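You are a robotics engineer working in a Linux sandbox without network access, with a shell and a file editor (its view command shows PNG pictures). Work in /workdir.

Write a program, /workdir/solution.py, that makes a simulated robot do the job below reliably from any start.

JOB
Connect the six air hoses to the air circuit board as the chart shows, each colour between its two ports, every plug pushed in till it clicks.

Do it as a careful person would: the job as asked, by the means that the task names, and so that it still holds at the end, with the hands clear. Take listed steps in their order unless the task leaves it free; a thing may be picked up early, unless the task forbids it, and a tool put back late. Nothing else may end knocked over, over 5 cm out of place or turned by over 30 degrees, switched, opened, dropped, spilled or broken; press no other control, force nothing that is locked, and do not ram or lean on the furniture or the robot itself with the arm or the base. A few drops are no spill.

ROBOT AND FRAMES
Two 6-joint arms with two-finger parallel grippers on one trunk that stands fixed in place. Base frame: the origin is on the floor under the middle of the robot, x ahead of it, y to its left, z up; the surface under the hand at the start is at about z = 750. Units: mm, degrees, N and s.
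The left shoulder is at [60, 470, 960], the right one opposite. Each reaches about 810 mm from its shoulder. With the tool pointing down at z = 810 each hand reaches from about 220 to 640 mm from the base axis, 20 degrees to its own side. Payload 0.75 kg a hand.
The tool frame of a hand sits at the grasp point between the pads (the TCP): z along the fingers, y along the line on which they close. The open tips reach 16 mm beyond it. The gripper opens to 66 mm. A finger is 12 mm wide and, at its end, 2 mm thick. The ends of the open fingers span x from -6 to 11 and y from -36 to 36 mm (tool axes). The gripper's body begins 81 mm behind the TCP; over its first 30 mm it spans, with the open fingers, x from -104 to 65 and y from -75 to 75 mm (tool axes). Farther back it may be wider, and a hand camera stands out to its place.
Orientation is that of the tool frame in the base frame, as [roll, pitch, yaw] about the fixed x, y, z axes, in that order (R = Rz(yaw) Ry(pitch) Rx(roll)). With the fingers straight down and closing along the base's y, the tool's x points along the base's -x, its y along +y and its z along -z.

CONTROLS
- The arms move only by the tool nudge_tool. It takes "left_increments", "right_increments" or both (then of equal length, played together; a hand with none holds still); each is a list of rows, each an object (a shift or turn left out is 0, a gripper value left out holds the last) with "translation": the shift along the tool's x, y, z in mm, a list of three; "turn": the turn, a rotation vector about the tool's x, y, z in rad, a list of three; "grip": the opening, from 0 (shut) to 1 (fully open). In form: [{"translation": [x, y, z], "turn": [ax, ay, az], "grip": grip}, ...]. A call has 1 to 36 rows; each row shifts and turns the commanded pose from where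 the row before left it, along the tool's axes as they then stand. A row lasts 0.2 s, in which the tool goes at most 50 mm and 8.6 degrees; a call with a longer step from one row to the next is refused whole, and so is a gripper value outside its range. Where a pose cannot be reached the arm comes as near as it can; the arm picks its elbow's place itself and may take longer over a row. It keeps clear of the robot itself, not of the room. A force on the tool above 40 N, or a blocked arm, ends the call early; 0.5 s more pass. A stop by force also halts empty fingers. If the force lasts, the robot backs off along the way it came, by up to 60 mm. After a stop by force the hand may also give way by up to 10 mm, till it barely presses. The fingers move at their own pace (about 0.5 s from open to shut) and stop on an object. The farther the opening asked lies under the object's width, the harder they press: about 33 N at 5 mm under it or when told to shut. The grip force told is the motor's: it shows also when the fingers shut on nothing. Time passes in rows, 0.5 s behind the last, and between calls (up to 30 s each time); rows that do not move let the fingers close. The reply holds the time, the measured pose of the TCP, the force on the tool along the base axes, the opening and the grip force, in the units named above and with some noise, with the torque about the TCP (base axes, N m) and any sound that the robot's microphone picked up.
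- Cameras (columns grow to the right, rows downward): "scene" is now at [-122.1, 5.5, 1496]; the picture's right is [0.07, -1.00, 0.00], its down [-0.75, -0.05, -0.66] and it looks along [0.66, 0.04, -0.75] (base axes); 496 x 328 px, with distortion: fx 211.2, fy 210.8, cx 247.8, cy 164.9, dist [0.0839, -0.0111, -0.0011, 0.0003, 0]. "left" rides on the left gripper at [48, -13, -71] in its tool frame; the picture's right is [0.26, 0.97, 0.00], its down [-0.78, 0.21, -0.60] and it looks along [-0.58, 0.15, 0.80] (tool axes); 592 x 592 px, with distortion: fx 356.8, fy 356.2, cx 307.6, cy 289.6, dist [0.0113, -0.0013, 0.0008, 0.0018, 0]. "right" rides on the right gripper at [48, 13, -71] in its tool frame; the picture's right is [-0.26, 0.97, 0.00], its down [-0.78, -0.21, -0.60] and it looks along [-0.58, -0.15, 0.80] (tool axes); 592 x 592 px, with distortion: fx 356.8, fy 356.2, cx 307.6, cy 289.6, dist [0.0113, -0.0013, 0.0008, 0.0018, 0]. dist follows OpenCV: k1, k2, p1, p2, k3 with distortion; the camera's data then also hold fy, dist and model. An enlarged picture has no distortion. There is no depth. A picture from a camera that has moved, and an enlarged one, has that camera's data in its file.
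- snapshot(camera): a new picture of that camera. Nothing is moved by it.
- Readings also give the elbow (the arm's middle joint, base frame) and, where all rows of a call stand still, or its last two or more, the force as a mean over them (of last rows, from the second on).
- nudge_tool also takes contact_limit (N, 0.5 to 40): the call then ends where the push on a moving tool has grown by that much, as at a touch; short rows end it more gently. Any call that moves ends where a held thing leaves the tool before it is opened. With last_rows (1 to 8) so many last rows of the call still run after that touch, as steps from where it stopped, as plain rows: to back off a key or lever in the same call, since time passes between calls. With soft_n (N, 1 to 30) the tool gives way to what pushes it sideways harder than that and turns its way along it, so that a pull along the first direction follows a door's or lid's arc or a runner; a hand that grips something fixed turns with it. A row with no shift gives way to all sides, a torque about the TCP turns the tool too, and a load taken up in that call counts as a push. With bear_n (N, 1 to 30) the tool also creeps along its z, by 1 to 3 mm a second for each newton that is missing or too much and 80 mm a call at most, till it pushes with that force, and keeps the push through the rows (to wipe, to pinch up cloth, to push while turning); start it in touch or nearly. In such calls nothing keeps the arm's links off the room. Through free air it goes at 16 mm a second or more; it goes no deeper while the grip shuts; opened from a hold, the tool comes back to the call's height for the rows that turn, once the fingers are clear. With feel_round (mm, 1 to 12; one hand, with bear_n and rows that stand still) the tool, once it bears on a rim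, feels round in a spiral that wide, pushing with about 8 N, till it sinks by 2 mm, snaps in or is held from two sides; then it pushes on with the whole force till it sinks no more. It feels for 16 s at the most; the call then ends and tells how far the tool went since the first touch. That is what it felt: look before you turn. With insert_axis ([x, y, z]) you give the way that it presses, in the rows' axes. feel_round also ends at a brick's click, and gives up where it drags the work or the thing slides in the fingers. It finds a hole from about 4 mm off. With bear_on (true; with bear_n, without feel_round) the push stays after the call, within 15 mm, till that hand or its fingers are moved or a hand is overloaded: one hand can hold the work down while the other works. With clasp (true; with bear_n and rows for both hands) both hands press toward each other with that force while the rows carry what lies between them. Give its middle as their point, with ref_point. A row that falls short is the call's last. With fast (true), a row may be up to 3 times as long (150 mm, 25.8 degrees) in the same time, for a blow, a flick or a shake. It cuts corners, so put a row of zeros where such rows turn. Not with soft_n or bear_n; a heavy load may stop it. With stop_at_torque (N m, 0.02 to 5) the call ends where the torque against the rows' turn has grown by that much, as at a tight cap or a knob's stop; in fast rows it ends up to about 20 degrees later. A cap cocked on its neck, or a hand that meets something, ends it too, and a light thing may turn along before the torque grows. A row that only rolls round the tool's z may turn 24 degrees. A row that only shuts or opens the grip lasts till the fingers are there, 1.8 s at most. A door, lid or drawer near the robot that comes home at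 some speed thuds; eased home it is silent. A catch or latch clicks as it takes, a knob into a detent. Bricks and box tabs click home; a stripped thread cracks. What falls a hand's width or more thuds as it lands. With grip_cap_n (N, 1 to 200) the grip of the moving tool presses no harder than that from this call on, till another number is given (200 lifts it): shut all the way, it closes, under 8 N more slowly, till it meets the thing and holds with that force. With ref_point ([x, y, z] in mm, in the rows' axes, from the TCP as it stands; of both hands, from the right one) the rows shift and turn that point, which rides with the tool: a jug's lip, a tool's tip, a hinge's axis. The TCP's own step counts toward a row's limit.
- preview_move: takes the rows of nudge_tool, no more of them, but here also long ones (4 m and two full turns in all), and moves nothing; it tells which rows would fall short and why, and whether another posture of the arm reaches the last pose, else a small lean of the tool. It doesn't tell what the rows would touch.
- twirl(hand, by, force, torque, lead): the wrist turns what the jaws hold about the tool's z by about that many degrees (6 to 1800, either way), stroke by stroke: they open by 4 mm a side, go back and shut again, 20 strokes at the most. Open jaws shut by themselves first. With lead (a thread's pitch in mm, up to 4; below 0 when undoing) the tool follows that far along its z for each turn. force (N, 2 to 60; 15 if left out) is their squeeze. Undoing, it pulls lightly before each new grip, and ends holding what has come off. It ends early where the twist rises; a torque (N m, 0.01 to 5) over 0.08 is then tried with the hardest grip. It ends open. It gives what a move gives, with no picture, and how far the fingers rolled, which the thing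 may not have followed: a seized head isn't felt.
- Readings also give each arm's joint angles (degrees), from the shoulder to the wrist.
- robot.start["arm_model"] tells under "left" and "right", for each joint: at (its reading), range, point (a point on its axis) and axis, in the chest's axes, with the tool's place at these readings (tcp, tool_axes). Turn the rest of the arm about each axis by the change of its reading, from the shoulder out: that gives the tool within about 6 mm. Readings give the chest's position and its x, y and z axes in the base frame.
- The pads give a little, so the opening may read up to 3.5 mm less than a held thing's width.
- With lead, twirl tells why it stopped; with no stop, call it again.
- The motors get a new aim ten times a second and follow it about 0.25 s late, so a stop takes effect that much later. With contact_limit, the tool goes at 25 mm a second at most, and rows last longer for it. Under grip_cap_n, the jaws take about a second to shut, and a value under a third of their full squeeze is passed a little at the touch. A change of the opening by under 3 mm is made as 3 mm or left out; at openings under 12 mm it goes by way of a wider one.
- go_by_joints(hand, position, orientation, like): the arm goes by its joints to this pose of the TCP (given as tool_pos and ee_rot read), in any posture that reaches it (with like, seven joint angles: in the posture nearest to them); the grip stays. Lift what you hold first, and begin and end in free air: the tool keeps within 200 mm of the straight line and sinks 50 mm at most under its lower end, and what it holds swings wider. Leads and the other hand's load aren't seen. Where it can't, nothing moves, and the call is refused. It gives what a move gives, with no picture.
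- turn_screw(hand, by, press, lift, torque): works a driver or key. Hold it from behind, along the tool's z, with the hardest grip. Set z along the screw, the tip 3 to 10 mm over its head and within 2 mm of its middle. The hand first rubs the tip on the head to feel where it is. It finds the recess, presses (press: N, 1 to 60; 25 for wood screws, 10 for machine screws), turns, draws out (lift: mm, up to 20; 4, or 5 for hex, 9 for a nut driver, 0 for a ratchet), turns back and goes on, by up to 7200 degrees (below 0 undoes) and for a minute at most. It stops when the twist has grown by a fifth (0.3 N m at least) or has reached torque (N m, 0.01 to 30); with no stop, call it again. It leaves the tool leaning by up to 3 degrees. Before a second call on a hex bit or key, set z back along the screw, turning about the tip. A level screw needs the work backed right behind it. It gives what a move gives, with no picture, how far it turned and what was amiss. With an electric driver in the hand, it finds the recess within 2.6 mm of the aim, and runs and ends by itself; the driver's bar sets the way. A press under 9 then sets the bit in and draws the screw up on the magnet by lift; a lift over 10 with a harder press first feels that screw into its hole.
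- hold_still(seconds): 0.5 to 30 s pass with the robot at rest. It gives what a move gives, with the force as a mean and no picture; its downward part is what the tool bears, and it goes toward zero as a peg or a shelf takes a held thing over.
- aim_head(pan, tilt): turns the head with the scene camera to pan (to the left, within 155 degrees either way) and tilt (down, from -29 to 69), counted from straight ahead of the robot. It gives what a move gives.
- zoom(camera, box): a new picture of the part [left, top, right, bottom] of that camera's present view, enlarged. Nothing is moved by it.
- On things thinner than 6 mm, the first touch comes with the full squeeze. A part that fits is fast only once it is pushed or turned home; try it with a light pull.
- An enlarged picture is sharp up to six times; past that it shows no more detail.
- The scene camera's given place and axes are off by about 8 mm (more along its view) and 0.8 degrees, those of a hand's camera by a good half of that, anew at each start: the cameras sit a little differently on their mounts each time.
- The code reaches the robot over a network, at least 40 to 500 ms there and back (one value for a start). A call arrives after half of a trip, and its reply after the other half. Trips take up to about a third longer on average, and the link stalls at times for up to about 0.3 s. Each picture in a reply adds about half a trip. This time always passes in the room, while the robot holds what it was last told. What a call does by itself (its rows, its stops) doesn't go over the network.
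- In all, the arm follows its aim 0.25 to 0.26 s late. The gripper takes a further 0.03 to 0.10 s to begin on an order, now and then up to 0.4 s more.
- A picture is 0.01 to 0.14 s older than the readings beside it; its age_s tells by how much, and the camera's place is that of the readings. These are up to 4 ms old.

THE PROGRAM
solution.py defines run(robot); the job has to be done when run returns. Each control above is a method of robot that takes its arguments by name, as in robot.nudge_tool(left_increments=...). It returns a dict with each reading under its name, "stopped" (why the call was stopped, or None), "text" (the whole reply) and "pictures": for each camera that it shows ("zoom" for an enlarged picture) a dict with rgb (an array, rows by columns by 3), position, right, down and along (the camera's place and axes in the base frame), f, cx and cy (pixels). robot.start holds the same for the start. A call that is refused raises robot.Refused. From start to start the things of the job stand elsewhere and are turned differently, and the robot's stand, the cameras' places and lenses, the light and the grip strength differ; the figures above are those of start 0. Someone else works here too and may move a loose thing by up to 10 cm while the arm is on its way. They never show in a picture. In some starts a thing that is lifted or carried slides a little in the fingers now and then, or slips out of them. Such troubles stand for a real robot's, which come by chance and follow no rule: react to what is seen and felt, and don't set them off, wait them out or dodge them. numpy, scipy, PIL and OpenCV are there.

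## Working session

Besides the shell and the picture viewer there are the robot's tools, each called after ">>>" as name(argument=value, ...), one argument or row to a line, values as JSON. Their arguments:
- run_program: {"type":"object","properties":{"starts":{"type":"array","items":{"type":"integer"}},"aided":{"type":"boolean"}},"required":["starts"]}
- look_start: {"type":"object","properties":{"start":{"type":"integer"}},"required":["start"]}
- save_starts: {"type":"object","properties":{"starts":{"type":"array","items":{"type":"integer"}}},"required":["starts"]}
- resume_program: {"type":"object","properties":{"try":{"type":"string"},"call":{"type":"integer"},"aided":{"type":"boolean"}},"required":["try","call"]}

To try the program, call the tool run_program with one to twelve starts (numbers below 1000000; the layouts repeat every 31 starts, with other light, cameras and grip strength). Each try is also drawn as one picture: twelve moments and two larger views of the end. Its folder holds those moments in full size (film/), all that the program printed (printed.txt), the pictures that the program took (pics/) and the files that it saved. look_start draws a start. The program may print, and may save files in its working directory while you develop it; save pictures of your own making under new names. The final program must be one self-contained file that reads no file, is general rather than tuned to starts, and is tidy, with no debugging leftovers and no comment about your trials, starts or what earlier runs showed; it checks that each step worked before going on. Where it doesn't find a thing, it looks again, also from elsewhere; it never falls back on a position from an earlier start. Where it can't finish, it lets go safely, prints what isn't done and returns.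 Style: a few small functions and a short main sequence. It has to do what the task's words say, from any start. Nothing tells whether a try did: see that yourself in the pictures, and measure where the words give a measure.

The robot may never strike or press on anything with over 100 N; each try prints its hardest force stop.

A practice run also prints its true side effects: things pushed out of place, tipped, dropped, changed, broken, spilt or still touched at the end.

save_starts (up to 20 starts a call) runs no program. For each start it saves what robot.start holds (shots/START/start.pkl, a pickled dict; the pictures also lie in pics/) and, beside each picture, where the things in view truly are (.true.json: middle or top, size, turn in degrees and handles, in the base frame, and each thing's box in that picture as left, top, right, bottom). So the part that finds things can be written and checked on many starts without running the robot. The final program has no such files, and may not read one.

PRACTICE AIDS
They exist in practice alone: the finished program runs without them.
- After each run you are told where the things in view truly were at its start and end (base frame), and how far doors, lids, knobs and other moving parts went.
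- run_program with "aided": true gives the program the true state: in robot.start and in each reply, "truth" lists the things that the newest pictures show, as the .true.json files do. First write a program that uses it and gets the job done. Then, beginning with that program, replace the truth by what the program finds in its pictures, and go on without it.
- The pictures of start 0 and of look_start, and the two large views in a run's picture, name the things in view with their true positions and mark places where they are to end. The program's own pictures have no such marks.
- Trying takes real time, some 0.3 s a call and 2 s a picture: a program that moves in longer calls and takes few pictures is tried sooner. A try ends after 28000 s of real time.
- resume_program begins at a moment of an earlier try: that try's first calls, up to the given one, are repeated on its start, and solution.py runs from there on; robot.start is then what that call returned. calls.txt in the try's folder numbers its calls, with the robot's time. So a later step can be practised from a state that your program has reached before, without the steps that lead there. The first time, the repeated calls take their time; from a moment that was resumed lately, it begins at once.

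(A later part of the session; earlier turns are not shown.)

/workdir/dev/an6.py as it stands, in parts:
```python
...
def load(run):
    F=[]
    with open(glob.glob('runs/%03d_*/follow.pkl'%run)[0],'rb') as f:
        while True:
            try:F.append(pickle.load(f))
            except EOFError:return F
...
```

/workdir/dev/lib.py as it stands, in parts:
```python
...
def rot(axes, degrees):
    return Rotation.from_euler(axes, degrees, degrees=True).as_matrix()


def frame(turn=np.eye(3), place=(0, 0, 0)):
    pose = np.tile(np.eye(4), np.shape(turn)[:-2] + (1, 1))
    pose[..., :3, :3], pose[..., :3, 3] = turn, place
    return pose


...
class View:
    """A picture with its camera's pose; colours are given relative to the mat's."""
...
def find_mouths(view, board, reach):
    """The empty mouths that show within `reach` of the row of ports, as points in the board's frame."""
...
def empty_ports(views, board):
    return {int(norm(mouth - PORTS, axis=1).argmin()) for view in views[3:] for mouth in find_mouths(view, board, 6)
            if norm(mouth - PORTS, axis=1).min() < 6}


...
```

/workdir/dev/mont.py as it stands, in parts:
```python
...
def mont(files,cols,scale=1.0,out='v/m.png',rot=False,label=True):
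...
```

```bash
cd /workdir && grep -v " cal \| look \| width " runs/037_start0/notes.txt | cut -c1-220
```

```text
  #12 board [565.2  37.9 792. ] 0.6467678607814636 12
  #13 chart 0.7 0.999 [ 0  1  2  4  3  7  5  6  8 11  9 10]
  #21 fingers [98.4 98. ]
  #21 [ 1.1 -0.4  0.2 -2.1  0.8 -1.   7.2 -6.9 -1.9  2.2  1.5  5.5  0.1  0.  -0. ]
  #30 fingers [98.9 98.9]
  #30 [ 1.6  0.2 -0.2 -2.7 -1.6 -0.3  8.7 -5.2  0.4  4.1  0.8  4.9  0.   0.1 -0.4]
STEP #38 t=37 yellow 2 left cost 3.2 [490.3 257.5] 86 tilt 25 roll 0 0 seated 0 failed 0
  #47 down -2 [-1.3 -1.8  1.4] [8.3, -9.9, 13.2]
  #54 held [-0.7 -0.2  0.9  0.9 -0. ] 0.47 0.83
  #67 enter [-4.1  0.8 -0.9] [ 0.6 -0.3  1.1] [ 5.4 -0.3  0.9]
  #69 heard: snap
  #72 push 16:0.9,0.3 18:4.5,1.7 1 pull -0.2
STEP #85 t=92 yellow IN left cost -2.5 [472.4   8. ] -81 tilt 25 roll 0 0 seated 1 failed 0
  #94 down -2 [-0.3  2.3  1. ] [-12.8, 14.0, 7.7]
  #101 held [-4.9 -0.5  0.1  1.9 -0.6] 0.55 0.83
  #114 enter [-3.7 -0.3 -0.4] [ 0.9 -0.7  0.8] [ 5.6 -0.9  0.6]
  #117 heard: snap
  #119 push 16:0.4,0.2 18:4.2,1.5 1 pull -0.1
STEP #132 t=147 black G left cost 5.5 [420.4 349.1] 90 tilt 25 roll 0 0 seated 2 failed 0
  #141 down -2 [-0.8 -1.7  1.2] [-11.6, 6.2, 10.1]
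  #148 held [-0.8  0.1  0.8  1.6  0.7] 0.61 0.68
  #161 enter [-4.3 -0.2 -0.4] [0.6 0.2 0.6] [5.7 0.2 0.7]
  #163 heard: snap
  #166 push 16:1.1,0.2 18:4.8,1.8 1 pull -0.2
STEP #179 t=200 black 1 left cost -1.1 [459.2 152.3] -63 tilt 25 roll 0 0 seated 3 failed 0
  #188 down -2 [2.2 0.7 3.9] [-0.9, 1.9, 8.0]
  #195 held [-2.  -0.5 -4.1  9.5 -0.7] 0.36 0.67
  #208 enter [-5.   0.1 -1.3] [ 1.3 -0.5  0.9] [ 5.8 -0.3  1. ]
  #210 heard: snap
  #213 push 16:2.1,0.8 18:4.6,1.4 1 pull -0.2
STEP #226 t=254 orange UP right cost 6.4 [ 289.7 -266.5] -98 tilt 25 roll -10 0 seated 4 failed 0
  #235 down -2 [-0.8 -0.1  3.4] [3.4, 5.5, 17.8]
  #242 held [-4.6  0.2 -0.9  1.6 -1. ] 0.63 0.7
  #255 enter [-2.5  0.9  0.9] [ 0.9  0.1 -0.3] [ 5.7  0.6 -0.6]
  #256 heard: snap
  #258 push 16:2.8,1.2 1 pull -0.1
STEP #271 t=304 orange B right cost -2.6 [334.9 -91.3] 142 tilt 25 roll 0 0 seated 5 failed 0
  #279 down 2 [ 1.3 -1.7  5.8] [-9.3, -7.3, 2.9]
  #286 held [-3.6  1.7 -4.6  1.8  2.1] 0.53 0.67
  #299 enter [-4.8  0.1 -0.7] [0.8 1.1 0.3] [4.9 2.8 0.1]
  #308 STOP right ['stopped in row 1 (right hand): the held thing left the tool; the commanded pose is now the measured one']
  #311 push 16:-0.0,-0.4 18:1.4,0.6 20:3.5,0.9 22:6.6,2.3 24:24.5,12.2 0 pull -7.5
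STEP #329 t=370 blue 3 left cost 6.8 [414.4 218.3] 83 tilt 25 roll 0 0 seated 5 failed 1
  #338 down -2 [-0.1 -0.9  1.7] [-9.1, 8.4, 10.7]
  #345 held [-2.3  0.2  0.6  0.9  1. ] 0.36 0.83
  #358 enter [-4.1 -0.5  0.3] [ 0.8 -0.3  0.7] [5.8 0.1 0.6]
  #359 heard: snap
  #361 push 16:3.4,1.5 1 pull 0.2
STEP #374 t=417 blue P right cost -0.9 [ 407.5 -100.1] -86 tilt 25 roll 10 10 seated 6 failed 1
  #383 down -2 [-1.5  0.4  2. ] [1.0, 6.0, 11.5]
  #390 held [-2.1 -0.4 -1.4  0.7 -1.7] 0.39 0.68
  #403 enter [-4.   0.9 -0.6] [ 3.1 -0.1 -0.1] [ 5.6  0.4 -0.9]
  #408 heard: snap
  #412 push 16:0.3,-0.1 18:2.6,1.4 20:4.2,1.7 1 pull 0.0
STEP #425 t=471 green X left cost 8.1 [386.3   7.5] -68 tilt 25 roll 0 -20 seated 7 failed 1
  #435 down -6 [1.3 0.1 1.1] [-1.8, 4.8, 12.4]
  #442 held [-5.3 -0.6  1.   1.9 -0.7] 0.35 0.83
  #455 enter [-3.1 -0.2  0.4] [ 1.9 -0.4  0.7] [ 6.  -0.5  0.5]
  #458 heard: snap
  #460 push 16:0.5,0.3 18:4.5,1.9 1 pull -0.3
STEP #473 t=521 green OUT left cost -0.0 [363.1 129. ] 128 tilt 25 roll 30 0 seated 8 failed 1
  #481 down 2 [-0.8 -1.3  9.3] [-16.1, 18.7, 13.7]
  #488 held [ 0.9  0.3 -6.  -0.4  1.1] 0.39 0.62
  #501 enter [-5.2 -1.3 -1.3] [ 0.7 -0.4  1.5] [8.5 0.1 5.9]
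  #502 STOP left ['stopped in row 1 (left hand): the held thing left the tool; the commanded pose is now the measured one']
  #505 push 16:19.5,7.3 0 pull -8.9
STEP #521 t=577 red DOWN right cost 6.9 [ 303.4 -130.7] -154 tilt 25 roll 10 0 seated 8 failed 2
  #530 down -2 [-0.3  0.7  2.3] [-0.5, 0.3, 14.5]
  #537 held [-4.1  0.3 -0.3  0.7 -0.1] 0.52 0.67
  #550 enter [-3.9  0.3  0.7] [1.4 0.2 0. ] [8.5 0.3 0.1]
  #551 heard: snap
  #553 push 16:1.8,0.2 1 pull -0.2
STEP #566 t=632 red A right cost -1.2 [490.6 -54.8] 128 tilt 25 roll -10 0 seated 9 failed 2
  #575 down -2 [-0.  -0.9  2.3] [-5.5, -6.3, 9.6]
  #582 held [-7.9  0.5 -4.4 18.8  0.3] 0.06 0.74
  #595 enter [-3.7 -0.8 -0.5] [-1.7  0.2 -0.5] [ 0.2  0.5 -0.5]
  #609 enter [-3.   2.   0.5] [-2.8  0.8 -0.9] [-2.6  0.9 -0.8]
  #613 held [-0.4 -0.3 -0.3  0.7 -0.8] 0.15 0.76
  #626 enter [-4.1  0.4 -0.1] [ 0.7  0.3 -0.6] [ 4.7  0.6 -0.7]
  #630 heard: snap
  #634 push 16:0.3,-0.0 18:1.1,0.3 20:4.2,0.3 1 pull -0.1
  #647 search None
NO STEP []
```

View /workdir/runs/037_start0/film.png

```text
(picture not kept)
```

```bash
cd /workdir && grep -v " cal \| look \| width " runs/037_start1/notes.txt | cut -c1-200
```

```text
  #12 board [543.  -62.6 792. ] 1.085171860442503 12
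  #13 chart 0.63 0.998 [ 0  1  2  4  3  7  5  6  8 11  9 10]
  #21 fingers [98.7 96.4]
  #21 [ -0.1   0.    0.4  -0.4   1.    2.9 -12.3  -9.5   3.2   5.9  -0.8  13.7  -0.6   0.1  -0.8]
  #30 fingers [97.3 96.8]
  #30 [ 1.  -0.5  0.9  0.7 -0.1 -3.8 -1.8 -8.8 -0.3 -1.6  0.9  0.1  0.1 -0.  -0.1]
STEP #38 t=34 orange UP right cost 2.9 [ 473.2 -352.8] -64 tilt 25 roll 0 0 seated 0 failed 0
  #47 down -2 [-0.1 -1.1  1.8] [-13.0, -3.8, 12.3]
  #54 held [-1.9  0.5  1.  -2.   0.1] 0.42 0.66
  #67 enter [-3.3  0.7  0.4] [0.5 0.7 0.9] [6.2 1.1 0.6]
  #78 heard: snap
  #80 push 16:0.2,0.1 18:0.5,0.1 20:0.7,0.1 22:1.3,0.2 24:2.7,0.2 26:4.7,0.6 1 pull -0.1
STEP #93 t=92 orange B right cost -2.1 [ 363.4 -147.9] 108 tilt 25 roll 0 0 seated 1 failed 0
  #103 down -6 [ 0.1 -2.5 -0.4] [-7.8, -7.5, 14.9]
  #110 held [-1.  -0.   1.3 -1.5 -0.3] 0.34 0.67
  #123 enter [-4.1 -0.6  0.6] [-0.5  0.6  0.4] [5.5 0.9 0.1]
  #134 heard: snap
  #136 push 16:0.1,-0.0 18:0.4,-0.0 20:0.7,0.1 22:2.1,0.5 24:3.6,0.6 26:6.2,1.3 1 pull -0.2
STEP #149 t=153 yellow 2 left cost 4.2 [462.4 234. ] 84 tilt 25 roll 0 0 seated 2 failed 0
  #158 down -2 [0.8 0.5 3.5] [-2.9, -0.1, 11.2]
  #165 held [-5.4 -0.3  2.  -0.9 -0.1] 0.72 0.83
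  #178 enter [-5.1 -0.7 -0.4] [ 1.5  0.  -0.1] [ 6.3 -0.1 -0.3]
  #179 heard: snap
  #181 push 16:3.6,1.2 1 pull 0.0
STEP #194 t=202 yellow IN left cost -0.5 [462.7 -76.7] -51 tilt 35 roll 0 -10 seated 3 failed 0
  #204 down -6 [ 1.9 -0.4 -0.1] [-0.6, 1.3, 8.0]
  #211 held [-5.4 -0.2  0.1  1.8  0.1] 0.58 0.8
  #224 enter [-3.8  1.1  0.1] [-0.3 -1.3 -0.1] [ 4.9 -1.5 -0.3]
  #228 heard: snap
  #230 push 16:0.4,0.1 18:4.1,2.0 1 pull -0.1
STEP #243 t=254 red DOWN right cost 5.2 [ 347.1 -202.1] -92 tilt 25 roll 0 0 seated 4 failed 0
  #253 down -6 [ 0.7 -0.3 -0.8] [-11.4, -13.4, 14.2]
  #260 held [-2.   0.6  0.6  0.6  0.1] 0.74 0.74
  #272 heard: snap
  #273 enter [-4.5  0.4  0.4] [3.1 1.1 0.5] [9.2 1.2 0.4]
  #292 push 16:0.1,0.0 18:-0.0,0.1 20:0.1,-0.1 22:-0.0,0.0 24:0.2,-0.0 26:0.3,-0.1 28:0.3,0.2 31:0.3,0.2 0 pull -0.2
  #294 heard: pop
  #298 held [-0.7 -0.7  0.  -0.2 -0.8] 0.53 0.78
  #311 heard: snap
  #311 enter [-3.8  0.5 -0.4] [0.3 0.6 0.3] [7.  0.8 0.4]
  #329 push 16:1.5,0.4 18:1.6,0.2 20:2.2,-0.2 22:2.4,0.1 24:2.4,0.2 26:2.4,0.3 28:3.1,0.6 31:5.4,1.7 0 pull -0.1
  #332 heard: pop
  #336 held [-4.  -0.   0.4 -2.4 -0.1] 0.55 0.82
  #349 heard: snap
  #349 enter [-4.8 -0.7 -0.5] [0.5 0.6 0.4] [7.6 0.6 0.3]
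  #368 push 16:1.2,0.2 18:1.6,-0.1 20:2.0,0.2 22:2.1,0.3 24:2.5,0.5 26:3.3,0.7 28:5.6,1.7 31:5.8,1.6 0 pull -0.2
  #371 heard: pop
STEP #385 t=388 red DOWN right cost 3.7 [ 432.8 -322.7] -61 tilt 25 roll 0 0 seated 4 failed 1
  #393 down 2 [0.4 0.9 6.7] [-7.7, -4.2, 14.3]
  #400 held [-12.1  -0.6  10.7  -6.3  -3.5] 0.55 0.88
STEP #413 t=424 red DOWN right cost 4.0 [ 418.3 -322. ] -90 tilt 25 roll 0 0 seated 4 failed 2
  #421 down 2 [-1.3  2.2  6.2] [-1.0, 0.5, 9.4]
  #428 held [ 1.4 -4.5 -5.3  0.7 -8.2] 0.21 0.75
  #441 enter [-3.6  0.6 -0.5] [-0.2 -1.3  0.1] [ 2.6 -1.7 -0.5]
  #448 STOP right ['stopped in row 1 (right hand): the held thing left the tool; the commanded pose is now the measured one']
  #451 push 16:0.0,-0.1 18:0.3,0.0 20:1.8,0.9 22:22.6,16.8 0 pull -3.2
STEP #469 t=484 black G left cost 5.5 [370.2 203. ] 75 tilt 25 roll 0 0 seated 4 failed 3
  #478 down -2 [-0.5 -1.4  2.9] [-8.5, 7.6, 11.6]
  #485 held [-1.7  0.1  1.1 -0.2  1.1] 0.52 0.76
  #498 enter [-3.9 -0.3 -0.4] [ 2.5 -0.3  0. ] [ 7.3 -0.2 -0.4]
  #499 heard: snap
  #501 push 16:2.9,1.4 1 pull -0.1
STEP #514 t=532 black 1 left cost -1.4 [315.9 105.6] -147 tilt 25 roll 0 0 seated 5 failed 3
  #523 down -2 [-0.4  1.7  2. ] [-1.3, 4.4, 8.3]
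  #530 held [-3.6 -0.2  1.5 -0.4  0.1] 0.37 0.75
  #543 enter [-4.   0.2  0.1] [ 1.8 -1.   0.1] [ 6.3 -1.1  0.3]
  #544 heard: snap
  #546 push 16:3.1,0.8 1 pull -0.3
STEP #559 t=584 blue P right cost 7.0 [ 434.3 -340.6] -92 tilt 25 roll 0 0 seated 6 failed 3
  #569 down -6 [-0.3  1.6  0.2] [-0.6, 2.0, 16.5]
  #576 held [ 0.3 -0.3  1.4 -5.  -0.4] 0.55 0.59
  #589 enter [-4.  -0.8 -0.3] [ 3.9 -0.4  0.2] [ 6.5 -0.2 -0. ]
  #596 STOP right ['stopped in row 1 (right hand): the force on the tool passed its limit at 40 N (the readings are from after the stop); the commanded pose is now the me']
  #608 STOP right ['stopped in row 1 (right hand): the force on the tool passed its limit at 40 N (the readings are from after the stop); the commanded pose is now the me']
  #612 push 16:0.0,0.1 18:0.1,0.1 20:0.1,0.1 22:0.1,0.4 24:-0.1,0.4 26:0.0,0.5 28:0.5,0.8 31:1.3,1.0 0 pull -0.2
  #620 held [-3.3  0.3 -0.2  3.7  0. ] 0.27 0.78
  #633 heard: snap
  #633 enter [-4.  -0.4  0.3] [ 2.   0.4 -0.4] [10.2  0.5 -0.1]
  #648 STOP right ['stopped in row 1 (right hand): the force on the tool passed its limit at 40 N (the readings are from after the stop); the commanded pose is now the me']
  #651 STOP right ['stopped in row 1 (right hand): the force on the tool passed its limit at 40 N (the readings are from after the stop); the commanded pose is now the me']
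  #655 push 16:0.0,0.0 18:0.1,-0.0 20:0.2,-0.0 22:0.1,0.3 24:0.1,0.3 26:0.0,0.4 28:0.1,0.4 31:0.6,0.8 0 pull -0.2
  #657 heard: pop
  #661 held [-1.  -0.1 -0.6  1.1 -0.3] 0.4 0.84
  #674 enter [-3.7 -0.1  0.3] [ 0.7  0.2 -0.4] [ 5.7  0.4 -0.5]
  #675 heard: snap
  #677 push 16:3.4,1.7 1 pull -0.2
STEP #690 t=706 blue 3 right cost 0.9 [399.5 -25.8] 80 tilt 35 roll 0 30 seated 7 failed 3
  #700 down -6 [ 0.2 -2.1 -0.8] [-12.4, -15.8, 15.6]
  #707 held [-3.7  0.5  0.4 -0.2  0.4] 0.05 0.75
  #720 enter [-3.7 -0.4 -0.2] [ 0.6  0.5 -0.4] [ 5.8  0.7 -0.7]
  #730 heard: snap
  #733 push 16:0.3,0.1 18:2.1,0.9 20:2.7,0.5 22:4.7,1.3 1 pull -0.2
STEP #746 t=764 red A right cost 7.5 [379.1 -89.9] 146 tilt 25 roll 0 0 seated 8 failed 3
  #756 down -6 [-0.4 -1.2  0.2] [-0.5, -2.9, 12.9]
  #763 held [-1.7  0.2  0.3 -0.3  0.3] 0.48 0.62
  #776 enter [-4.6 -0.2 -1.3] [2.5 0.1 0.6] [6.6 1.1 0.1]
  #790 heard: snap
  #793 push 16:0.2,0.1 18:0.3,0.1 20:0.9,0.4 22:1.2,0.3 24:1.8,0.4 26:2.1,0.5 28:4.4,1.1 1 pull -0.1
STEP #806 t=824 green X right cost 7.7 [237.5 -81.6] -89 tilt 25 roll -20 0 seated 9 failed 3
  #815 down -2 [0.1 0.4 4.1] [7.6, 9.3, 16.5]
  #822 held [-1.3  0.1 -3.  -0.4 -0.8] 0.66 0.8
  #835 enter [-3.4 -0.5  0.1] [ 1.   0.5 -0.1] [ 5.8  1.1 -0.5]
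  #836 heard: snap
  #838 push 16:4.0,1.2 1 pull -0.1
STEP #851 t=871 green OUT right cost -2.1 [313.6 -21.2] 147 tilt 25 roll 0 10 seated 10 failed 3
  #861 down -6 [ 0.7  0.5 -0.5] [-8.1, -10.9, 12.8]
  #868 held [-3.   0.4  0.1  1.4  0.3] 0.56 0.74
  #881 enter [-4.5 -0.8 -0.9] [ 0.5  0.8 -0.8] [ 4.8  0.9 -0.9]
  #886 heard: snap
  #890 push 16:0.5,0.2 18:2.5,0.8 20:5.1,0.7 1 pull 0.0
  #903 search None
NO STEP []
```

```bash
cd /workdir && grep -v " cal \| look \| width " runs/037_start28/notes.txt | cut -c1-200;  grep -v " cal \| look \| width \|snap" runs/037_start2/notes.txt | cut -c1-200
```

```text
  #12 board [493.5  -4.5 792. ] -0.08199224649663933 12
  #13 chart 0.64 0.998 [ 0  1  2  4  3  7  5  6  8 11  9 10]
  #21 fingers [98.4 98.2]
  #21 [-0.  -0.6  0.5  0.1  1.2  0.2 -9.   2.1 -2.1  0.5  3.9 -1.9  0.1 -0.1 -0.2]
  #30 fingers [97.8 98.4]
  #30 [  1.2   0.2   0.1  -3.   -0.7   1.5 -13.3   7.8   0.5   2.3   0.3   7.7  -0.   -0.   -0.1]
STEP #38 t=35 yellow 2 left cost 3.9 [381.3 290.5] 92 tilt 25 roll 0 0 seated 0 failed 0
  #47 down -2 [-0.1 -1.1  1.4] [1.5, -3.1, 14.1]
  #54 held [-2.6 -0.6  0.8  1.5 -0.1] 0.43 0.82
  #67 enter [-4.5 -0.2 -0.5] [-1.1 -0.4 -0.5] [ 5.3 -0.5  0.9]
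  #71 heard: snap
  #74 push 16:0.7,0.6 18:2.9,1.5 20:4.8,1.8 1 pull -0.3
STEP #87 t=90 yellow IN left cost -2.3 [403.4  -8.1] -47 tilt 25 roll 0 0 seated 1 failed 0
  #97 down -6 [ 3.7 -0.6  1.1] [-7.8, 11.0, 4.4]
  #104 held [-6.9  0.1  0.   2.5  0.8] 0.49 0.86
  #117 enter [-4.1 -0.5 -0. ] [ 1.1 -0.4  0.2] [ 5.5 -0.5  0.2]
  #118 heard: snap
  #120 push 16:2.8,1.3 1 pull 0.0
STEP #133 t=140 red DOWN right cost 4.3 [ 315.9 -302.5] -83 tilt 25 roll 0 0 seated 2 failed 0
  #143 down -6 [0.4 0.8 1. ] [-12.0, -9.4, 26.0]
  #150 held [-2.5 -0.1  1.3  0.9 -1.2] 0.73 0.7
  #163 heard: snap
  #163 enter [-5.3 -1.6 -1. ] [1.5 0.3 0.4] [9.1 0.6 0.2]
  #181 push 16:1.1,0.5 18:1.3,0.4 20:1.4,0.2 22:1.4,0.2 24:2.1,0.3 26:2.3,0.3 28:2.8,0.7 31:4.0,1.0 0 pull -0.1
  #184 heard: pop
  #188 held [-2.7 -0.1  3.4 -7.3  0.4] 0.6 0.78
  #201 enter [-4.1  0.3 -0.1] [1.2 0.4 0.6] [6.7 0.6 0.4]
  #202 heard: snap
  #204 push 16:3.2,1.5 1 pull -0.3
STEP #217 t=222 red A right cost -2.6 [283.1 -76.6] 96 tilt 25 roll 0 0 seated 3 failed 0
  #226 down -2 [ 0.4 -0.3  1.8] [4.0, 2.8, 7.9]
  #233 held [-3.9  0.1  0.7  1.9 -0.4] 0.45 0.84
  #246 enter [-4.3 -1.1 -0.2] [0.9 0.5 0.1] [ 5.7  0.5 -0.2]
  #248 heard: snap
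  #251 push 16:0.8,0.3 18:4.6,1.6 1 pull -0.1
STEP #264 t=275 blue P right cost 5.6 [ 457.2 -180. ] -90 tilt 25 roll 0 0 seated 4 failed 0
  #274 down -6 [ 0.4 -0.3  0.4] [-15.2, -11.1, 13.3]
  #281 held [-2.   0.1  1.4  0.2 -0.4] 0.42 0.8
  #294 enter [-4.  -0.1 -0.3] [-0.2  0.7 -0.1] [5.7 0.5 0.2]
  #296 heard: snap
  #299 push 16:0.9,-0.0 18:4.8,1.0 1 pull -0.3
STEP #312 t=328 black G left cost 5.8 [323.6 274.6] 92 tilt 25 roll 0 0 seated 5 failed 0
  #322 down -6 [-0.1 -0.7  0.6] [-6.2, 3.4, 24.6]
  #329 held [-1.8 -0.2  1.1  0.2  0.5] 0.58 0.76
  #342 enter [-4.2 -0.6  0.1] [ 2.2 -0.2  0.4] [ 7.6 -0.3  0.6]
  #343 heard: snap
  #345 push 16:2.7,0.8 1 pull -0.2
STEP #358 t=378 black 1 left cost -1.2 [295.4 128.7] -129 tilt 25 roll 0 0 seated 6 failed 0
  #368 down -6 [0.3 1.  0.1] [-10.1, 12.5, 14.9]
  #375 held [-2.3 -0.1  1.   1.9  0.3] 0.41 0.74
  #388 enter [-3.6 -0.2 -0.5] [ 0.6 -0.2  0.3] [ 5.1 -0.3  0.1]
  #392 heard: snap
  #395 push 16:0.6,0.5 18:1.9,0.9 20:5.2,2.5 1 pull -0.1
STEP #408 t=435 blue 3 right cost 6.8 [465.2  85.6] 102 tilt 35 roll -30 30 seated 7 failed 0
  #415 down 6 [ 5.5 -4.3 15.9] [-10.4, -4.9, 11.5]
STEP #428 t=462 green X left cost 8.0 [272.8 144. ] -69 tilt 25 roll -20 -20 seated 7 failed 1
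  #437 down -2 [0.8 1.6 5.2] [-0.2, 14.9, 27.0]
  #444 held [-3.8 -0.5 -2.6  3.1 -0. ] 0.55 0.84
  #457 enter [-4.1  0.1  0. ] [ 0.9 -0.3 -0.2] [ 5.8 -0.2 -0.4]
  #460 heard: snap
  #463 push 16:1.1,0.7 18:4.2,1.9 1 pull -0.2
STEP #476 t=510 green OUT right cost -1.2 [310.8  98.2] 117 tilt 35 roll 0 10 seated 8 failed 1
  #485 down -2 [-0.3 -1.6  1.8] [-8.6, -14.1, 5.5]
  #492 held [-3.3  0.4  0.1  0.5  0.2] 0.37 0.75
  #505 enter [-4.9 -0.5  0.3] [1.2 0.8 0.1] [ 6.3  1.3 -0.5]
  #507 heard: snap
  #511 push 16:1.1,1.1 18:3.8,1.7 1 pull -0.2
STEP #524 t=565 orange B right cost 11.9 [207.4 -43.4] 84 tilt 15 roll 10 0 seated 9 failed 1
  #533 down -2 [ 0.4 -0.3  4. ] [-2.4, -13.7, 20.9]
  #540 held [-2.7  0.4 -0.8  2.3  0.1] 0.45 0.74
  #553 enter [-4.  -0.9  0.8] [0.1 0.5 0.6] [4.9 0.9 0.2]
  #557 heard: snap
  #560 push 16:1.2,0.5 18:4.2,2.4 20:5.9,2.4 1 pull -0.2
STEP #573 t=612 blue 3 right cost 13.4 [465.1  85.6] 106 tilt 25 roll -30 30 seated 10 failed 1
  #580 down 6 [ 5.5 -4.4 11.9] [-11.8, -8.6, 8.8]
  #593 search 18.368680152929212
STEP #615 t=661 blue 3 left cost 17.4 [467.2  85.9] 104 tilt 15 roll -20 0 seated 10 failed 2
  #629 search 20.483845713963866
STEP #651 t=710 blue 3 left cost 20.5 [467.2  84.9] 102 tilt 15 roll -20 0 seated 10 failed 3
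  #665 search 24.379426842986668
STEP #687 t=759 blue 3 right cost 23.7 [467.1  86.6] 105 tilt 25 roll -30 30 seated 10 failed 4
  #694 down 6 [ 4.4 -2.6 12.8] [-10.6, -9.0, 10.0]
  #707 search 24.62697886735731
STEP #729 t=815 blue 3 left cost 24.6 [470.3  86.1] 98 tilt 15 roll -20 0 seated 10 failed 5
  #743 search 29.64051803699912
STEP #765 t=863 blue 3 left cost 29.6 [470.3  86.1] 98 tilt 15 roll -20 0 seated 10 failed 6
  #773 down 2 [-0.2 -1.9  5.5] [-9.5, 9.5, 5.2]
  #780 held [ 4.8  0.4 -3.3 -0.4 -0.2] 0.22 0.26
STEP #793 t=906 blue 3 left cost -1.4 [373.7 132.4] 86 tilt 25 roll 0 0 seated 10 failed 7
  #802 down -2 [-0.1 -1.4  3.1] [-7.4, 10.2, 11.9]
  #809 held [-2.9  0.3 -0.9  0.9  1.3] 0.35 0.79
  #822 enter [-4.3  0.9 -1.1] [ 1.5 -0.1  0.4] [5.9 0.1 0.5]
  #825 heard: snap
  #827 push 16:0.2,0.1 18:4.0,1.7 1 pull -0.3
  #840 search None
NO STEP [('orange', array([ 234.5, -225.1]), np.float64(-160.50000000000003), np.float64(0.7531999135960649)), ('orange', array([ 232.2, -227.7]), np.float64(-159.0), np.float64(0.8988760927354718)), 
  #12 board [ 530.1 -115.1  792. ] 0.3267587259733223 11
  #13 chart 0.6 0.998 [ 0  1  2  4  3  7  5  6  8 11  9 10]
  #21 fingers [98.9 99. ]
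  #21 [ 0.5  0.4 -0.5  0.6  0.6  0.4 17.4 -8.7 -1.4 -1.4  6.1 -2.2  0.   0.  -0.7]
  #30 fingers [98.2 97.6]
  #30 [-0.3 -0.2  0.4  1.7 -0.6  1.5 23.3 -6.5  0.6 -2.9  2.8 -0.4  0.  -0.5  0.3]
STEP #38 t=36 blue P right cost 3.8 [ 459.2 -335.3] -75 tilt 25 roll 0 0 seated 0 failed 0
  #47 down -2 [-0.3  0.9  1.9] [0.1, 1.7, 15.3]
  #54 held [-1.3  0.2  1.   0.7 -0.3] 0.39 0.7
  #67 enter [-4.   0.3 -0.3] [ 0.4 -0.3  0.5] [ 4.8 -0.1  0.6]
  #74 push 16:0.5,0.2 18:0.8,0.2 20:4.8,1.6 1 pull -0.1
STEP #87 t=89 blue 3 right cost -0.9 [377.7  41.5] 64 tilt 25 roll 0 10 seated 1 failed 0
  #97 down -6 [ 1.3 -0.4  0.1] [-7.7, -14.9, 11.6]
  #104 held [-5.8 -0.1  1.3  1.1 -0.7] 0.14 0.84
  #117 enter [-4.5 -0.2 -1.3] [0.4 0.1 0.4] [5.3 0.4 0.2]
  #122 push 16:0.4,0.2 18:3.8,1.5 1 pull -0.1
STEP #135 t=141 black G left cost 4.3 [473.9 247.3] 86 tilt 25 roll 0 0 seated 2 failed 0
  #145 down -6 [-0.  -0.8 -1.4] [2.5, -3.1, 15.0]
  #152 held [-1.5  0.1  0.4  1.1  1.1] 0.5 0.76
  #165 enter [-3.4  0.3  0.1] [ 3.5 -0.2  0.1] [ 6.2 -0.2 -0.4]
  #168 push 16:3.4,1.2 1 pull -0.1
STEP #181 t=191 black 1 left cost -0.5 [474.4  -4.6] -42 tilt 25 roll 0 0 seated 3 failed 0
  #189 down 2 [1.6 1.6 5.6] [-1.6, 4.3, 11.7]
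  #196 held [ -0.9   1.5   3.5 -12.2   1.3] 0.05 0.2
STEP #209 t=228 black 1 left cost -1.4 [373.8  31.7] -84 tilt 25 roll 0 0 seated 3 failed 1
  #218 down -2 [0.8 0.1 1.3] [0.9, -0.2, 12.2]
  #225 held [-4.6  0.2  1.   0.4  0.7] 0.31 0.79
  #238 enter [-4.5 -0.2 -0.2] [ 1.2 -0.5  0.2] [ 5.7 -0.4  0.4]
  #245 push 16:0.4,0.1 18:0.5,0.2 20:4.4,1.1 1 pull -0.3
STEP #258 t=278 orange UP right cost 4.7 [ 367.9 -412.5] -87 tilt 15 roll 0 0 seated 4 failed 1
  #267 down -2 [-0.1  0.2  1.1] [-11.5, -4.0, 15.8]
  #274 held [-1.8  0.1  3.3 -2.3 -0.7] 0.38 0.76
  #287 enter [-4.6  0.2 -1. ] [ 1.9 -0.2  0.6] [ 5.6 -0.2  0.6]
  #292 push 16:0.4,0.0 18:4.5,2.0 1 pull -0.3
STEP #305 t=324 orange B right cost -2.0 [ 348.4 -186.7] 115 tilt 25 roll 0 0 seated 5 failed 1
  #314 down -2 [ 0.2 -1.9  3.1] [-4.3, -4.4, 16.7]
  #321 held [-3.6  0.2 -2.2  1.9 -0.3] 0.58 0.78
  #334 enter [-4.  -0.1  0.3] [0.4 0.  1.1] [ 4.2 -0.   0.8]
  #343 push 16:1.1,0.8 18:2.9,1.7 20:4.5,2.3 22:7.5,2.9 1 pull -0.2
STEP #356 t=376 red DOWN right cost 4.6 [ 361.7 -252.2] -77 tilt 15 roll 0 0 seated 6 failed 1
  #365 down -2 [0.2 0.8 1.4] [-4.1, -3.1, 12.4]
  #372 held [-2.5  0.2  1.1  2.7 -0.5] 0.5 0.86
  #385 enter [-5.2 -0.5 -0.5] [-1.7  0.2 -0.2] [ 3.5 -0.3 -0.6]
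  #396 push 16:0.1,-0.1 18:0.9,0.1 20:2.0,0.3 22:4.0,0.8 24:11.2,4.1 1 pull -0.1
STEP #409 t=426 red A right cost -2.1 [ 336.8 -186.5] 86 tilt 25 roll 10 0 seated 7 failed 1
  #418 down -2 [ 0.2 -0.5  3.6] [-0.9, -3.7, 16.5]
  #425 held [-3.3  0.2  0.1  0.7  0.2] 0.55 0.74
  #438 enter [-4.9 -2.1 -0.8] [-0.1 -0.2  1. ] [5.4 0.1 0.8]
  #445 push 16:0.1,-0.1 18:2.3,1.0 20:4.6,1.5 1 pull -0.1
STEP #458 t=474 yellow IN right cost 6.1 [ 452.8 -115.9] -98 tilt 15 roll 0 10 seated 8 failed 1
  #468 down -6 [-1.5  1.3  0.4] [-6.3, -8.4, 12.2]
  #475 held [ 0.1  0.4  1.6  1.  -0.4] 0.35 0.74
  #488 enter [-4.8  0.4 -0.2] [0.6 0.8 1. ] [5.3 0.8 0.6]
  #493 push 16:0.3,0.2 18:4.6,1.9 1 pull -0.1
STEP #506 t=523 yellow 2 left cost -1.9 [477.4 130.4] 42 tilt 25 roll 0 0 seated 9 failed 1
  #514 down 2 [-0.4 -3.1  5.4] [-1.3, 1.2, 4.6]
  #521 held [-3.3 -0.3 -1.8  1.7  0. ] 0.49 0.8
  #534 enter [-4.1  0.  -0.7] [ 0.5 -0.6  0.1] [ 5.  -1.  -0.2]
  #539 push 16:0.4,0.3 18:5.3,1.9 1 pull -0.1
STEP #552 t=564 green X right cost 10.8 [243.5 119.9] 84 tilt 25 roll 20 0 seated 10 failed 1
  #561 down -2 [ 3.1 -1.1  5.6] [5.5, 3.1, 14.2]
  #568 held [-8.5  0.8 -3.8  1.8  0.8] 0.62 0.7
STEP #581 t=596 green X right cost 3.4 [ 400.1 -152.8] -60 tilt 25 roll 0 0 seated 10 failed 2
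  #590 down -2 [-0.2  0.6  3.7] [-6.7, -7.8, 11.4]
  #597 held [-0.8 -0.  -1.8  0.5 -0.8] 0.57 0.7
  #610 enter [-3.6 -0.2  0.1] [2.  0.1 0.4] [5.3 0.3 0.1]
  #615 push 16:0.5,0.2 18:5.1,2.2 1 pull -0.2
STEP #628 t=639 green OUT right cost -2.6 [ 278. -141.] 174 tilt 25 roll 0 0 seated 11 failed 2
  #637 down -2 [-0.4 -0.9  1.1] [-8.4, -12.3, 13.1]
  #644 held [-0.2  0.4  2.3 -2.3  0.5] 0.46 0.62
  #657 enter [-4.3 -1.6 -1.3] [1.1 0.2 0.8] [5.5 0.6 0.9]
  #664 push 16:0.6,-0.2 18:2.8,0.5 20:5.1,0.6 1 pull -0.2
NO STEP []
```

```bash
cd /workdir && cat dev/spy.py dev/ld.py dev/mont.py; ls runs/037_start0 | head -40; ls runs/037_start0/pics | tail -30
```

```text
import pickle,glob,sys
def load_spy(run):
    out = []
    with open(glob.glob('/workdir/runs/%03d_*/spy.pkl' % run)[0], 'rb') as f:
        while True:
            try: out.append(pickle.load(f))
            except EOFError: return out
if __name__=='__main__':
    S=load_spy(int(sys.argv[1]));side=sys.argv[2]
    for n in range(int(sys.argv[3]),int(sys.argv[4])+1):
        name,kw,r=S[n]
        rows=kw.get(side+'_increments')
        print(n,name,(len(rows),[round(sum(x.get('translation',[0]*3)[k] for x in rows),1) for k in range(3)]) if rows else [round(x,1) for x in kw.get('position',[])],r and (r.get('time_s'),r.get(side+'_tool_pos'),r.get(side+'_force'),r.get(side+'_gripper_width'),r.get('stopped')),r and [l for l in r['text'].split('\n') if not l.startswith(('left','right','chest','head','time','stops so'))])
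from lib import *
import pickle,json,glob,time
from mont import mont
np.set_printoptions(precision=2,suppress=True,linewidth=170)
def pic(f):
    p=json.load(open(f.replace('.png','.json')));p['rgb']=cv2.imread(f)[...,::-1];return p
def draw(v,pose,im=None):
    im=np.clip(v.rgb*v.mat-6,0,255).astype('u1')[...,::-1].copy() if im is None else im
    for x in v.project(apply(facing(pose,v),np.vstack([plug_outline()[0],arcs(-1,2.7,0,180,12),arcs(-46,2.9,0,180,10)]))): cv2.circle(im,tuple(int(u*4) for u in x),6,(255,0,255),-1,shift=2)
    return im
import sys,cv2,numpy as np
def mont(files,cols,scale=1.0,out='v/m.png',rot=False,label=True):
    ims=[]
    for f in files:
        im=cv2.imread(f) if isinstance(f,str) else f
        if rot: im=im[::-1,::-1].copy()
        im=cv2.resize(im,None,fx=scale,fy=scale,interpolation=cv2.INTER_AREA if scale<1 else cv2.INTER_CUBIC)
        if label and isinstance(f,str): cv2.putText(im,f[-28:],(3,12),0,0.4,(0,255,255),1)
        ims.append(im)
    h=max(i.shape[0] for i in ims);w=max(i.shape[1] for i in ims)
    rows=(len(ims)+cols-1)//cols
    M=np.zeros((rows*h,cols*w,3),np.uint8)
    for k,i in enumerate(ims):
        M[k//cols*h:k//cols*h+i.shape[0],k%cols*w:k%cols*w+i.shape[1]]=i
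    cv2.imwrite(out,M)
if __name__=='__main__':
    mont(sys.argv[4:],int(sys.argv[1]),float(sys.argv[2]),sys.argv[3])
calls.txt
film
film.png
follow.pkl
held01.jpg
held01.pkl
held02.jpg
held02.pkl
held03.jpg
held03.pkl
held04.jpg
held04.pkl
held05.jpg
held05.pkl
held06.jpg
held06.pkl
held07.jpg
held07.pkl
held08.jpg
held08.pkl
held09.jpg
held09.pkl
held10.jpg
held10.pkl
held11.jpg
held11.pkl
held12.jpg
held12.pkl
held13.jpg
held13.pkl
notes.txt
pics
printed.txt
solution.py
spy.pkl
687_zoom.json
687_zoom.png
688_zoom.json
688_zoom.png
689_zoom.json
689_zoom.png
690_zoom.json
690_zoom.png
691_zoom.json
691_zoom.png
693_left.json
693_left.png
695_left.json
695_left.png
697_left.json
697_left.png
699_left.json
699_left.png
701_left.json
701_left.png
704_right.json
704_right.png
706_right.json
706_right.png
708_right.json
708_right.png
710_right.json
710_right.png
712_right.json
712_right.png
```

```bash
cd /workdir && cat > dev/sp.py <<'E'
"""helpers on a run's spy log"""
import pickle,glob,re,sys,cv2,numpy as np
from lib import *
import lib
np.set_printoptions(precision=1,suppress=True,linewidth=190)
lib.note=lambda *a,**k:None
def spy(d):
    out=[]
    with open('/workdir/runs/%s/spy.pkl'%d,'rb') as f:
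        while True:
            try: out.append(pickle.load(f))
            except EOFError: return out
def picture(S,n):
    p=list(S[n][2]['pictures'].values())[0]
    return dict(p,rgb=cv2.imdecode(p['rgb'],1))
def board_of(d):
    l=[l for l in open('/workdir/runs/%s/notes.txt'%d) if ' board ' in l][-1]
    v=[float(x) for x in re.findall(r'-?\d+\.?\d*(?:e-?\d+)?',l.split('board')[1])]
    return frame(rot('z',v[3]),v[:3])
def surveys(S):
    return [n for n,(name,kw,r) in enumerate(S) if name=='snapshot' and kw['camera']=='scene']
def survey_at(S,n):
    sc=View(picture(S,n))
    return sc,[View(picture(S,n+k),sc.mat) for k in range(1,7)]
def bgr(v): return np.clip(v.rgb*v.mat-6,0,255).astype('u1')[...,::-1].copy()
def show(S,side,a,b):
    for n in range(a,b+1):
        name,kw,r=S[n]
        rows=kw.get(side+'_increments')
        print(n,name[:5],(len(rows),[round(sum(x.get('translation',[0]*3)[k] for x in rows),1) for k in range(3)]) if rows else '',r and (r.get('time_s'),r.get(side+'_tool_pos'),r.get(side+'_force'),r.get(side+'_gripper_width')),r and [l[:90] for l in r['text'].split('\n') if l.startswith(('heard','stopped'))])
E
cat > /tmp/a.py <<'E'
import sys; sys.path.insert(0,'/workdir/dev')
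from sp import *
from mont import mont
d='037_start0';S=spy(d);B=board_of(d)
n=surveys(S)[-1]
sc,vs=survey_at(S,n)
print(n,empty_ports(vs,B))
for v in vs[3:]: print(v.rgb.shape, find_mouths(v,B,6))
mont([bgr(v) for v in vs[4:5]],1,2,'v/m.png')
E
python3 /tmp/a.py
```

```text
641 {9, 5}
(324, 496, 3) []
(324, 496, 3) [[   0.  -161.4    1.2]
 [   0.    21.8    0.9]]
(324, 496, 3) []
```

View /workdir/v/m.png

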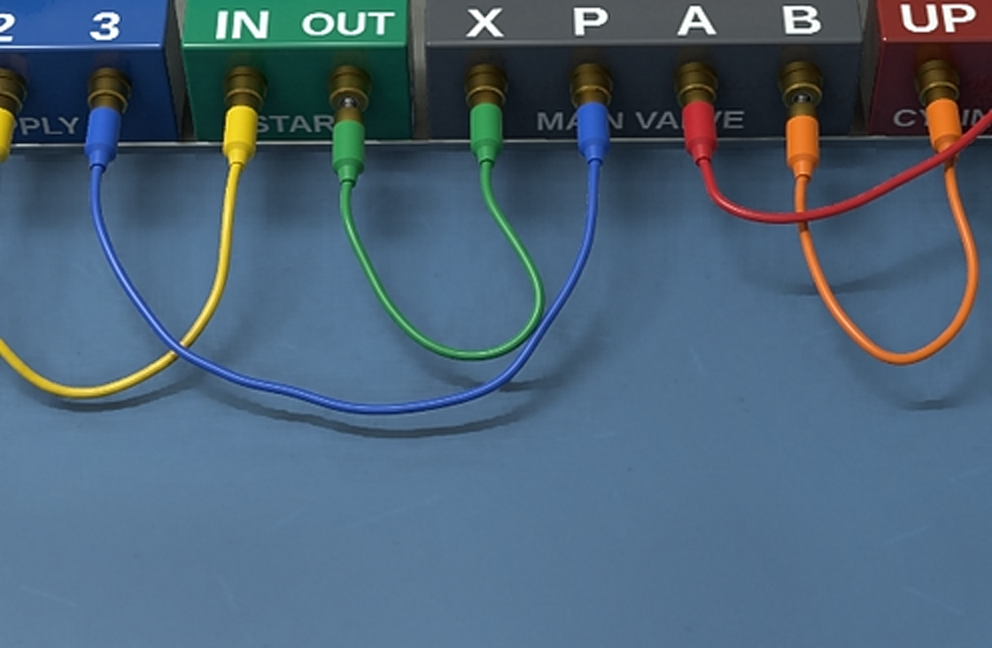

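```bash
cd /workdir && cat > /tmp/a.py <<'E'
import sys; sys.path.insert(0,'/workdir/dev')
from sp import *
from mont import mont
ims=[]
for d,side,n in (('037_start0','left',188),('037_start0','right',279),('037_start0','left',481),('037_start1','right',393),('037_start1','right',421),('037_start2','left',189),('037_start2','left',514),('037_start2','right',561),('037_start28','left',437)):
    S=spy(d)
    k=max(i for i in range(n) if S[i][0]=='snapshot')
    print(d,n); show(S,side,k+2,n+2)
    im=cv2.imdecode(S[k][2]['pictures'][side]['rgb'],1)[...,::-1][::-1,::-1][60:460,100:500].copy()
    cv2.putText(im,'%s %d'%(d,n),(3,15),0,0.5,(0,255,255),1);ims.append(im)
mont(ims,3,1,'v/m.png')
E
python3 /tmp/a.py
```

```text
037_start0 188
184 nudge (1, [3.2, -1.4, 7.9]) (215.5, [449.1, 156.7, 789.2], [-3.4, 3.3, 4.9], 24.0) []
185 nudge (1, [3.5, -1.1, 7.2]) (216.4, [449.3, 156.2, 781.8], [-4.7, 2.4, 4.5], 24.0) []
186 nudge (3, [3.9, -1.1, 7.4]) (217.6, [447.5, 156.9, 773.3], [-4.8, 3.6, 3.8], 24.0) []
187 nudge (2, [2.6, -0.6, 3.8]) (218.6, [448.1, 156.0, 771.1], [-3.2, 3.8, 4.9], 24.0) []
188 nudge (2, [2.3, -0.5, 3.8]) (219.6, [449.2, 154.6, 770.8], [-0.9, 1.9, 8.0], 24.0) []
189 nudge (1, [-2.1, 0.2, -1.7]) (220.4, [449.2, 154.7, 770.6], [-4.1, 5.3, 7.3], 24.0) []
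190 nudge (1, [0, 0, 0]) (221.4, [448.2, 153.0, 770.8], [-2.0, 1.3, 6.4], 11.0) []
037_start0 279
276 nudge (4, [1.2, -0.4, 7.2]) (319.2, [336.9, -95.2, 795.2], [2.2, 2.2, 4.1], 23.8) []
277 nudge (6, [5.1, -5.7, 2.4]) (321.0, [338.5, -96.3, 787.1], [-6.1, -5.8, 3.0], 23.8) []
278 nudge (3, [3.0, 1.5, 8.2]) (322.4, [339.4, -94.9, 781.6], [2.9, 1.3, 2.9], 23.8) []
279 nudge (3, [0.7, -3.5, -0.2]) (323.7, [338.1, -94.3, 779.1], [-9.3, -7.3, 2.9], 23.8) []
280 nudge (1, [-1.5, 0.2, 2.6]) (324.5, [339.1, -93.6, 778.2], [-4.6, -4.3, 3.9], 23.8) []
281 nudge (1, [0, 0, 0]) (325.6, [339.3, -93.3, 778.1], [-4.7, -5.4, 3.4], 10.8) []
037_start0 481
478 nudge (6, [8.8, 1.3, -0.8]) (534.9, [376.8, 130.5, 778.3], [-13.8, 10.5, 2.1], 23.8) []
479 nudge (5, [-2.0, 5.9, -8.0]) (536.5, [373.1, 131.8, 772.5], [15.0, -11.6, -5.3], 23.8) []
480 nudge (3, [3.1, -5.4, 26.7]) (537.8, [370.9, 132.0, 769.3], [9.4, -3.1, 11.5], 23.3) []
481 nudge (3, [5.3, -0.0, -2.4]) (539.0, [372.0, 130.9, 769.6], [-16.1, 18.7, 13.7], 23.3) []
482 nudge (1, [-2.6, -5.4, -5.8]) (539.8, [373.3, 130.1, 769.8], [-14.2, 12.7, 8.4], 23.5) []
483 nudge (1, [0, 0, 0]) (540.8, [373.1, 129.1, 770.0], [-7.6, 6.3, 7.5], 9.7) []
037_start1 393
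390 nudge (1, [0.8, -0.6, 8.5]) (400.8, [434.2, -316.6, 791.2], [1.4, 1.9, 3.6], 23.7) []
391 nudge (6, [4.9, 2.5, 5.0]) (402.6, [432.8, -318.0, 783.3], [-4.7, -3.0, 4.5], 23.7) []
392 nudge (3, [4.3, 0.3, 7.0]) (403.7, [434.0, -316.8, 776.3], [-6.0, -2.6, 6.7], 24.3) []
393 nudge (2, [1.2, -2.9, 5.2]) (404.7, [434.9, -316.3, 775.9], [-7.7, -4.2, 14.3], 24.3) []
394 nudge (1, [-0.8, 3.6, -3.2]) (405.5, [435.1, -316.2, 775.9], [-8.0, -3.4, 13.1], 24.3) []
395 nudge (1, [0, 0, 0]) (406.4, [435.9, -316.9, 776.8], [-5.2, -2.0, 14.1], 10.9) []
037_start1 421
418 nudge (6, [-0.4, -1.7, 10.3]) (440.0, [427.6, -309.9, 789.3], [-0.9, -0.2, 3.4], 23.4) []
419 nudge (5, [2.9, -0.4, 6.4]) (441.6, [428.2, -310.2, 781.9], [-0.2, -0.2, 3.7], 23.4) []
420 nudge (3, [3.1, -0.8, 6.7]) (442.8, [428.4, -310.0, 776.2], [-0.5, -0.4, 5.1], 23.4) []
421 nudge (2, [1.9, -0.3, 3.5]) (443.8, [429.7, -309.5, 775.4], [-1.0, 0.5, 9.4], 23.4) []
422 nudge (1, [1.6, 4.6, -4.0]) (444.5, [431.8, -308.4, 775.3], [-1.4, -1.3, 7.0], 23.7) []
423 nudge (1, [0, 0, 0]) (445.5, [431.7, -308.0, 775.8], [-6.6, -4.1, 8.6], 10.2) []
037_start2 189
186 nudge (1, [12.0, 8.0, 11.5]) (204.0, [448.5, -0.7, 797.5], [1.5, -3.3, 7.6], 23.7) []
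187 nudge (1, [7.5, -4.4, 8.6]) (204.7, [449.0, -1.2, 793.2], [2.4, -3.0, 11.6], 23.9) []
188 nudge (7, [2.6, 0.6, 9.0]) (206.7, [447.1, 1.8, 775.8], [-0.4, 1.7, 7.9], 23.5) []
189 nudge (2, [6.8, -0.2, 5.2]) (207.7, [447.7, 1.6, 774.6], [-1.6, 4.3, 11.7], 23.5) []
190 nudge (1, [-7.6, 3.1, -1.8]) (208.4, [448.3, 1.8, 774.4], [-7.0, 11.4, 10.3], 23.5) []
191 nudge (1, [0, 0, 0]) (209.4, [448.4, -0.2, 775.5], [-6.4, 6.7, 13.0], 11.3) []
037_start2 514
511 nudge (1, [3.0, 10.0, 14.1]) (530.0, [450.0, 126.2, 789.8], [1.6, -3.8, 2.8], 23.7) []
512 nudge (1, [2.2, 0.2, 7.6]) (530.8, [451.0, 128.2, 782.0], [1.6, -1.8, 4.6], 23.7) []
513 nudge (3, [5.9, -4.1, 3.5]) (531.9, [451.1, 125.3, 775.4], [-0.9, 0.7, 4.8], 23.7) []
514 nudge (3, [-0.1, 0.7, 4.1]) (533.1, [451.6, 124.8, 772.8], [-1.3, 1.2, 4.6], 23.7) []
515 nudge (1, [-0.2, -5.0, -2.1]) (533.9, [452.7, 124.0, 770.0], [-2.2, 1.5, 3.1], 23.5) []
516 nudge (1, [0, 0, 0]) (535.5, [453.5, 123.9, 770.2], [-6.3, 8.7, 2.7], 10.9) []
037_start2 561
557 nudge (1, [9.2, 3.6, 11.1]) (572.8, [236.9, 117.0, 786.2], [1.5, 2.1, 2.9], 23.7) []
558 nudge (1, [4.4, -0.0, 7.4]) (573.6, [235.0, 115.8, 779.1], [1.3, 1.6, 3.4], 23.7) []
559 nudge (4, [3.9, 0.3, 8.0]) (574.9, [230.3, 115.6, 769.9], [1.0, 3.1, 2.8], 23.7) []
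560 nudge (2, [-6.2, -3.1, -1.5]) (575.9, [231.7, 118.2, 768.7], [-6.5, -12.7, 4.9], 23.7) []
561 nudge (3, [10.1, 2.7, 8.6]) (577.1, [232.3, 118.5, 768.7], [5.5, 3.1, 14.2], 23.1) []
562 nudge (1, [-12.8, -4.9, -8.3]) (577.8, [233.5, 120.9, 768.8], [-6.0, -15.7, 6.3], 23.7) []
563 nudge (1, [0, 0, 0]) (578.8, [234.1, 122.4, 769.1], [-2.5, -6.4, 2.8], 10.7) []
037_start28 437
433 nudge (1, [8.9, -2.0, 8.4]) (471.8, [294.9, 151.9, 787.1], [1.8, 0.6, 4.0], 23.8) []
434 nudge (1, [4.7, -0.7, 7.2]) (472.6, [291.7, 151.6, 779.4], [2.3, -0.5, 3.5], 23.8) []
435 nudge (3, [4.5, -0.5, 7.2]) (473.8, [288.4, 151.8, 771.6], [1.8, -0.2, 3.2], 23.8) []
436 nudge (2, [1.8, -0.1, 3.6]) (474.9, [288.6, 151.9, 770.0], [-0.5, 6.1, 16.2], 23.1) []
437 nudge (3, [1.8, -0.1, 3.6]) (476.1, [288.8, 151.9, 769.8], [-0.2, 14.9, 27.0], 22.8) []
438 nudge (1, [-8.8, 5.3, -5.1]) (477.0, [289.0, 151.8, 770.0], [-10.1, 15.1, 20.1], 22.8) []
439 nudge (1, [0, 0, 0]) (477.9, [290.5, 150.2, 768.5], [-4.8, 5.4, 7.1], 10.8) []
```

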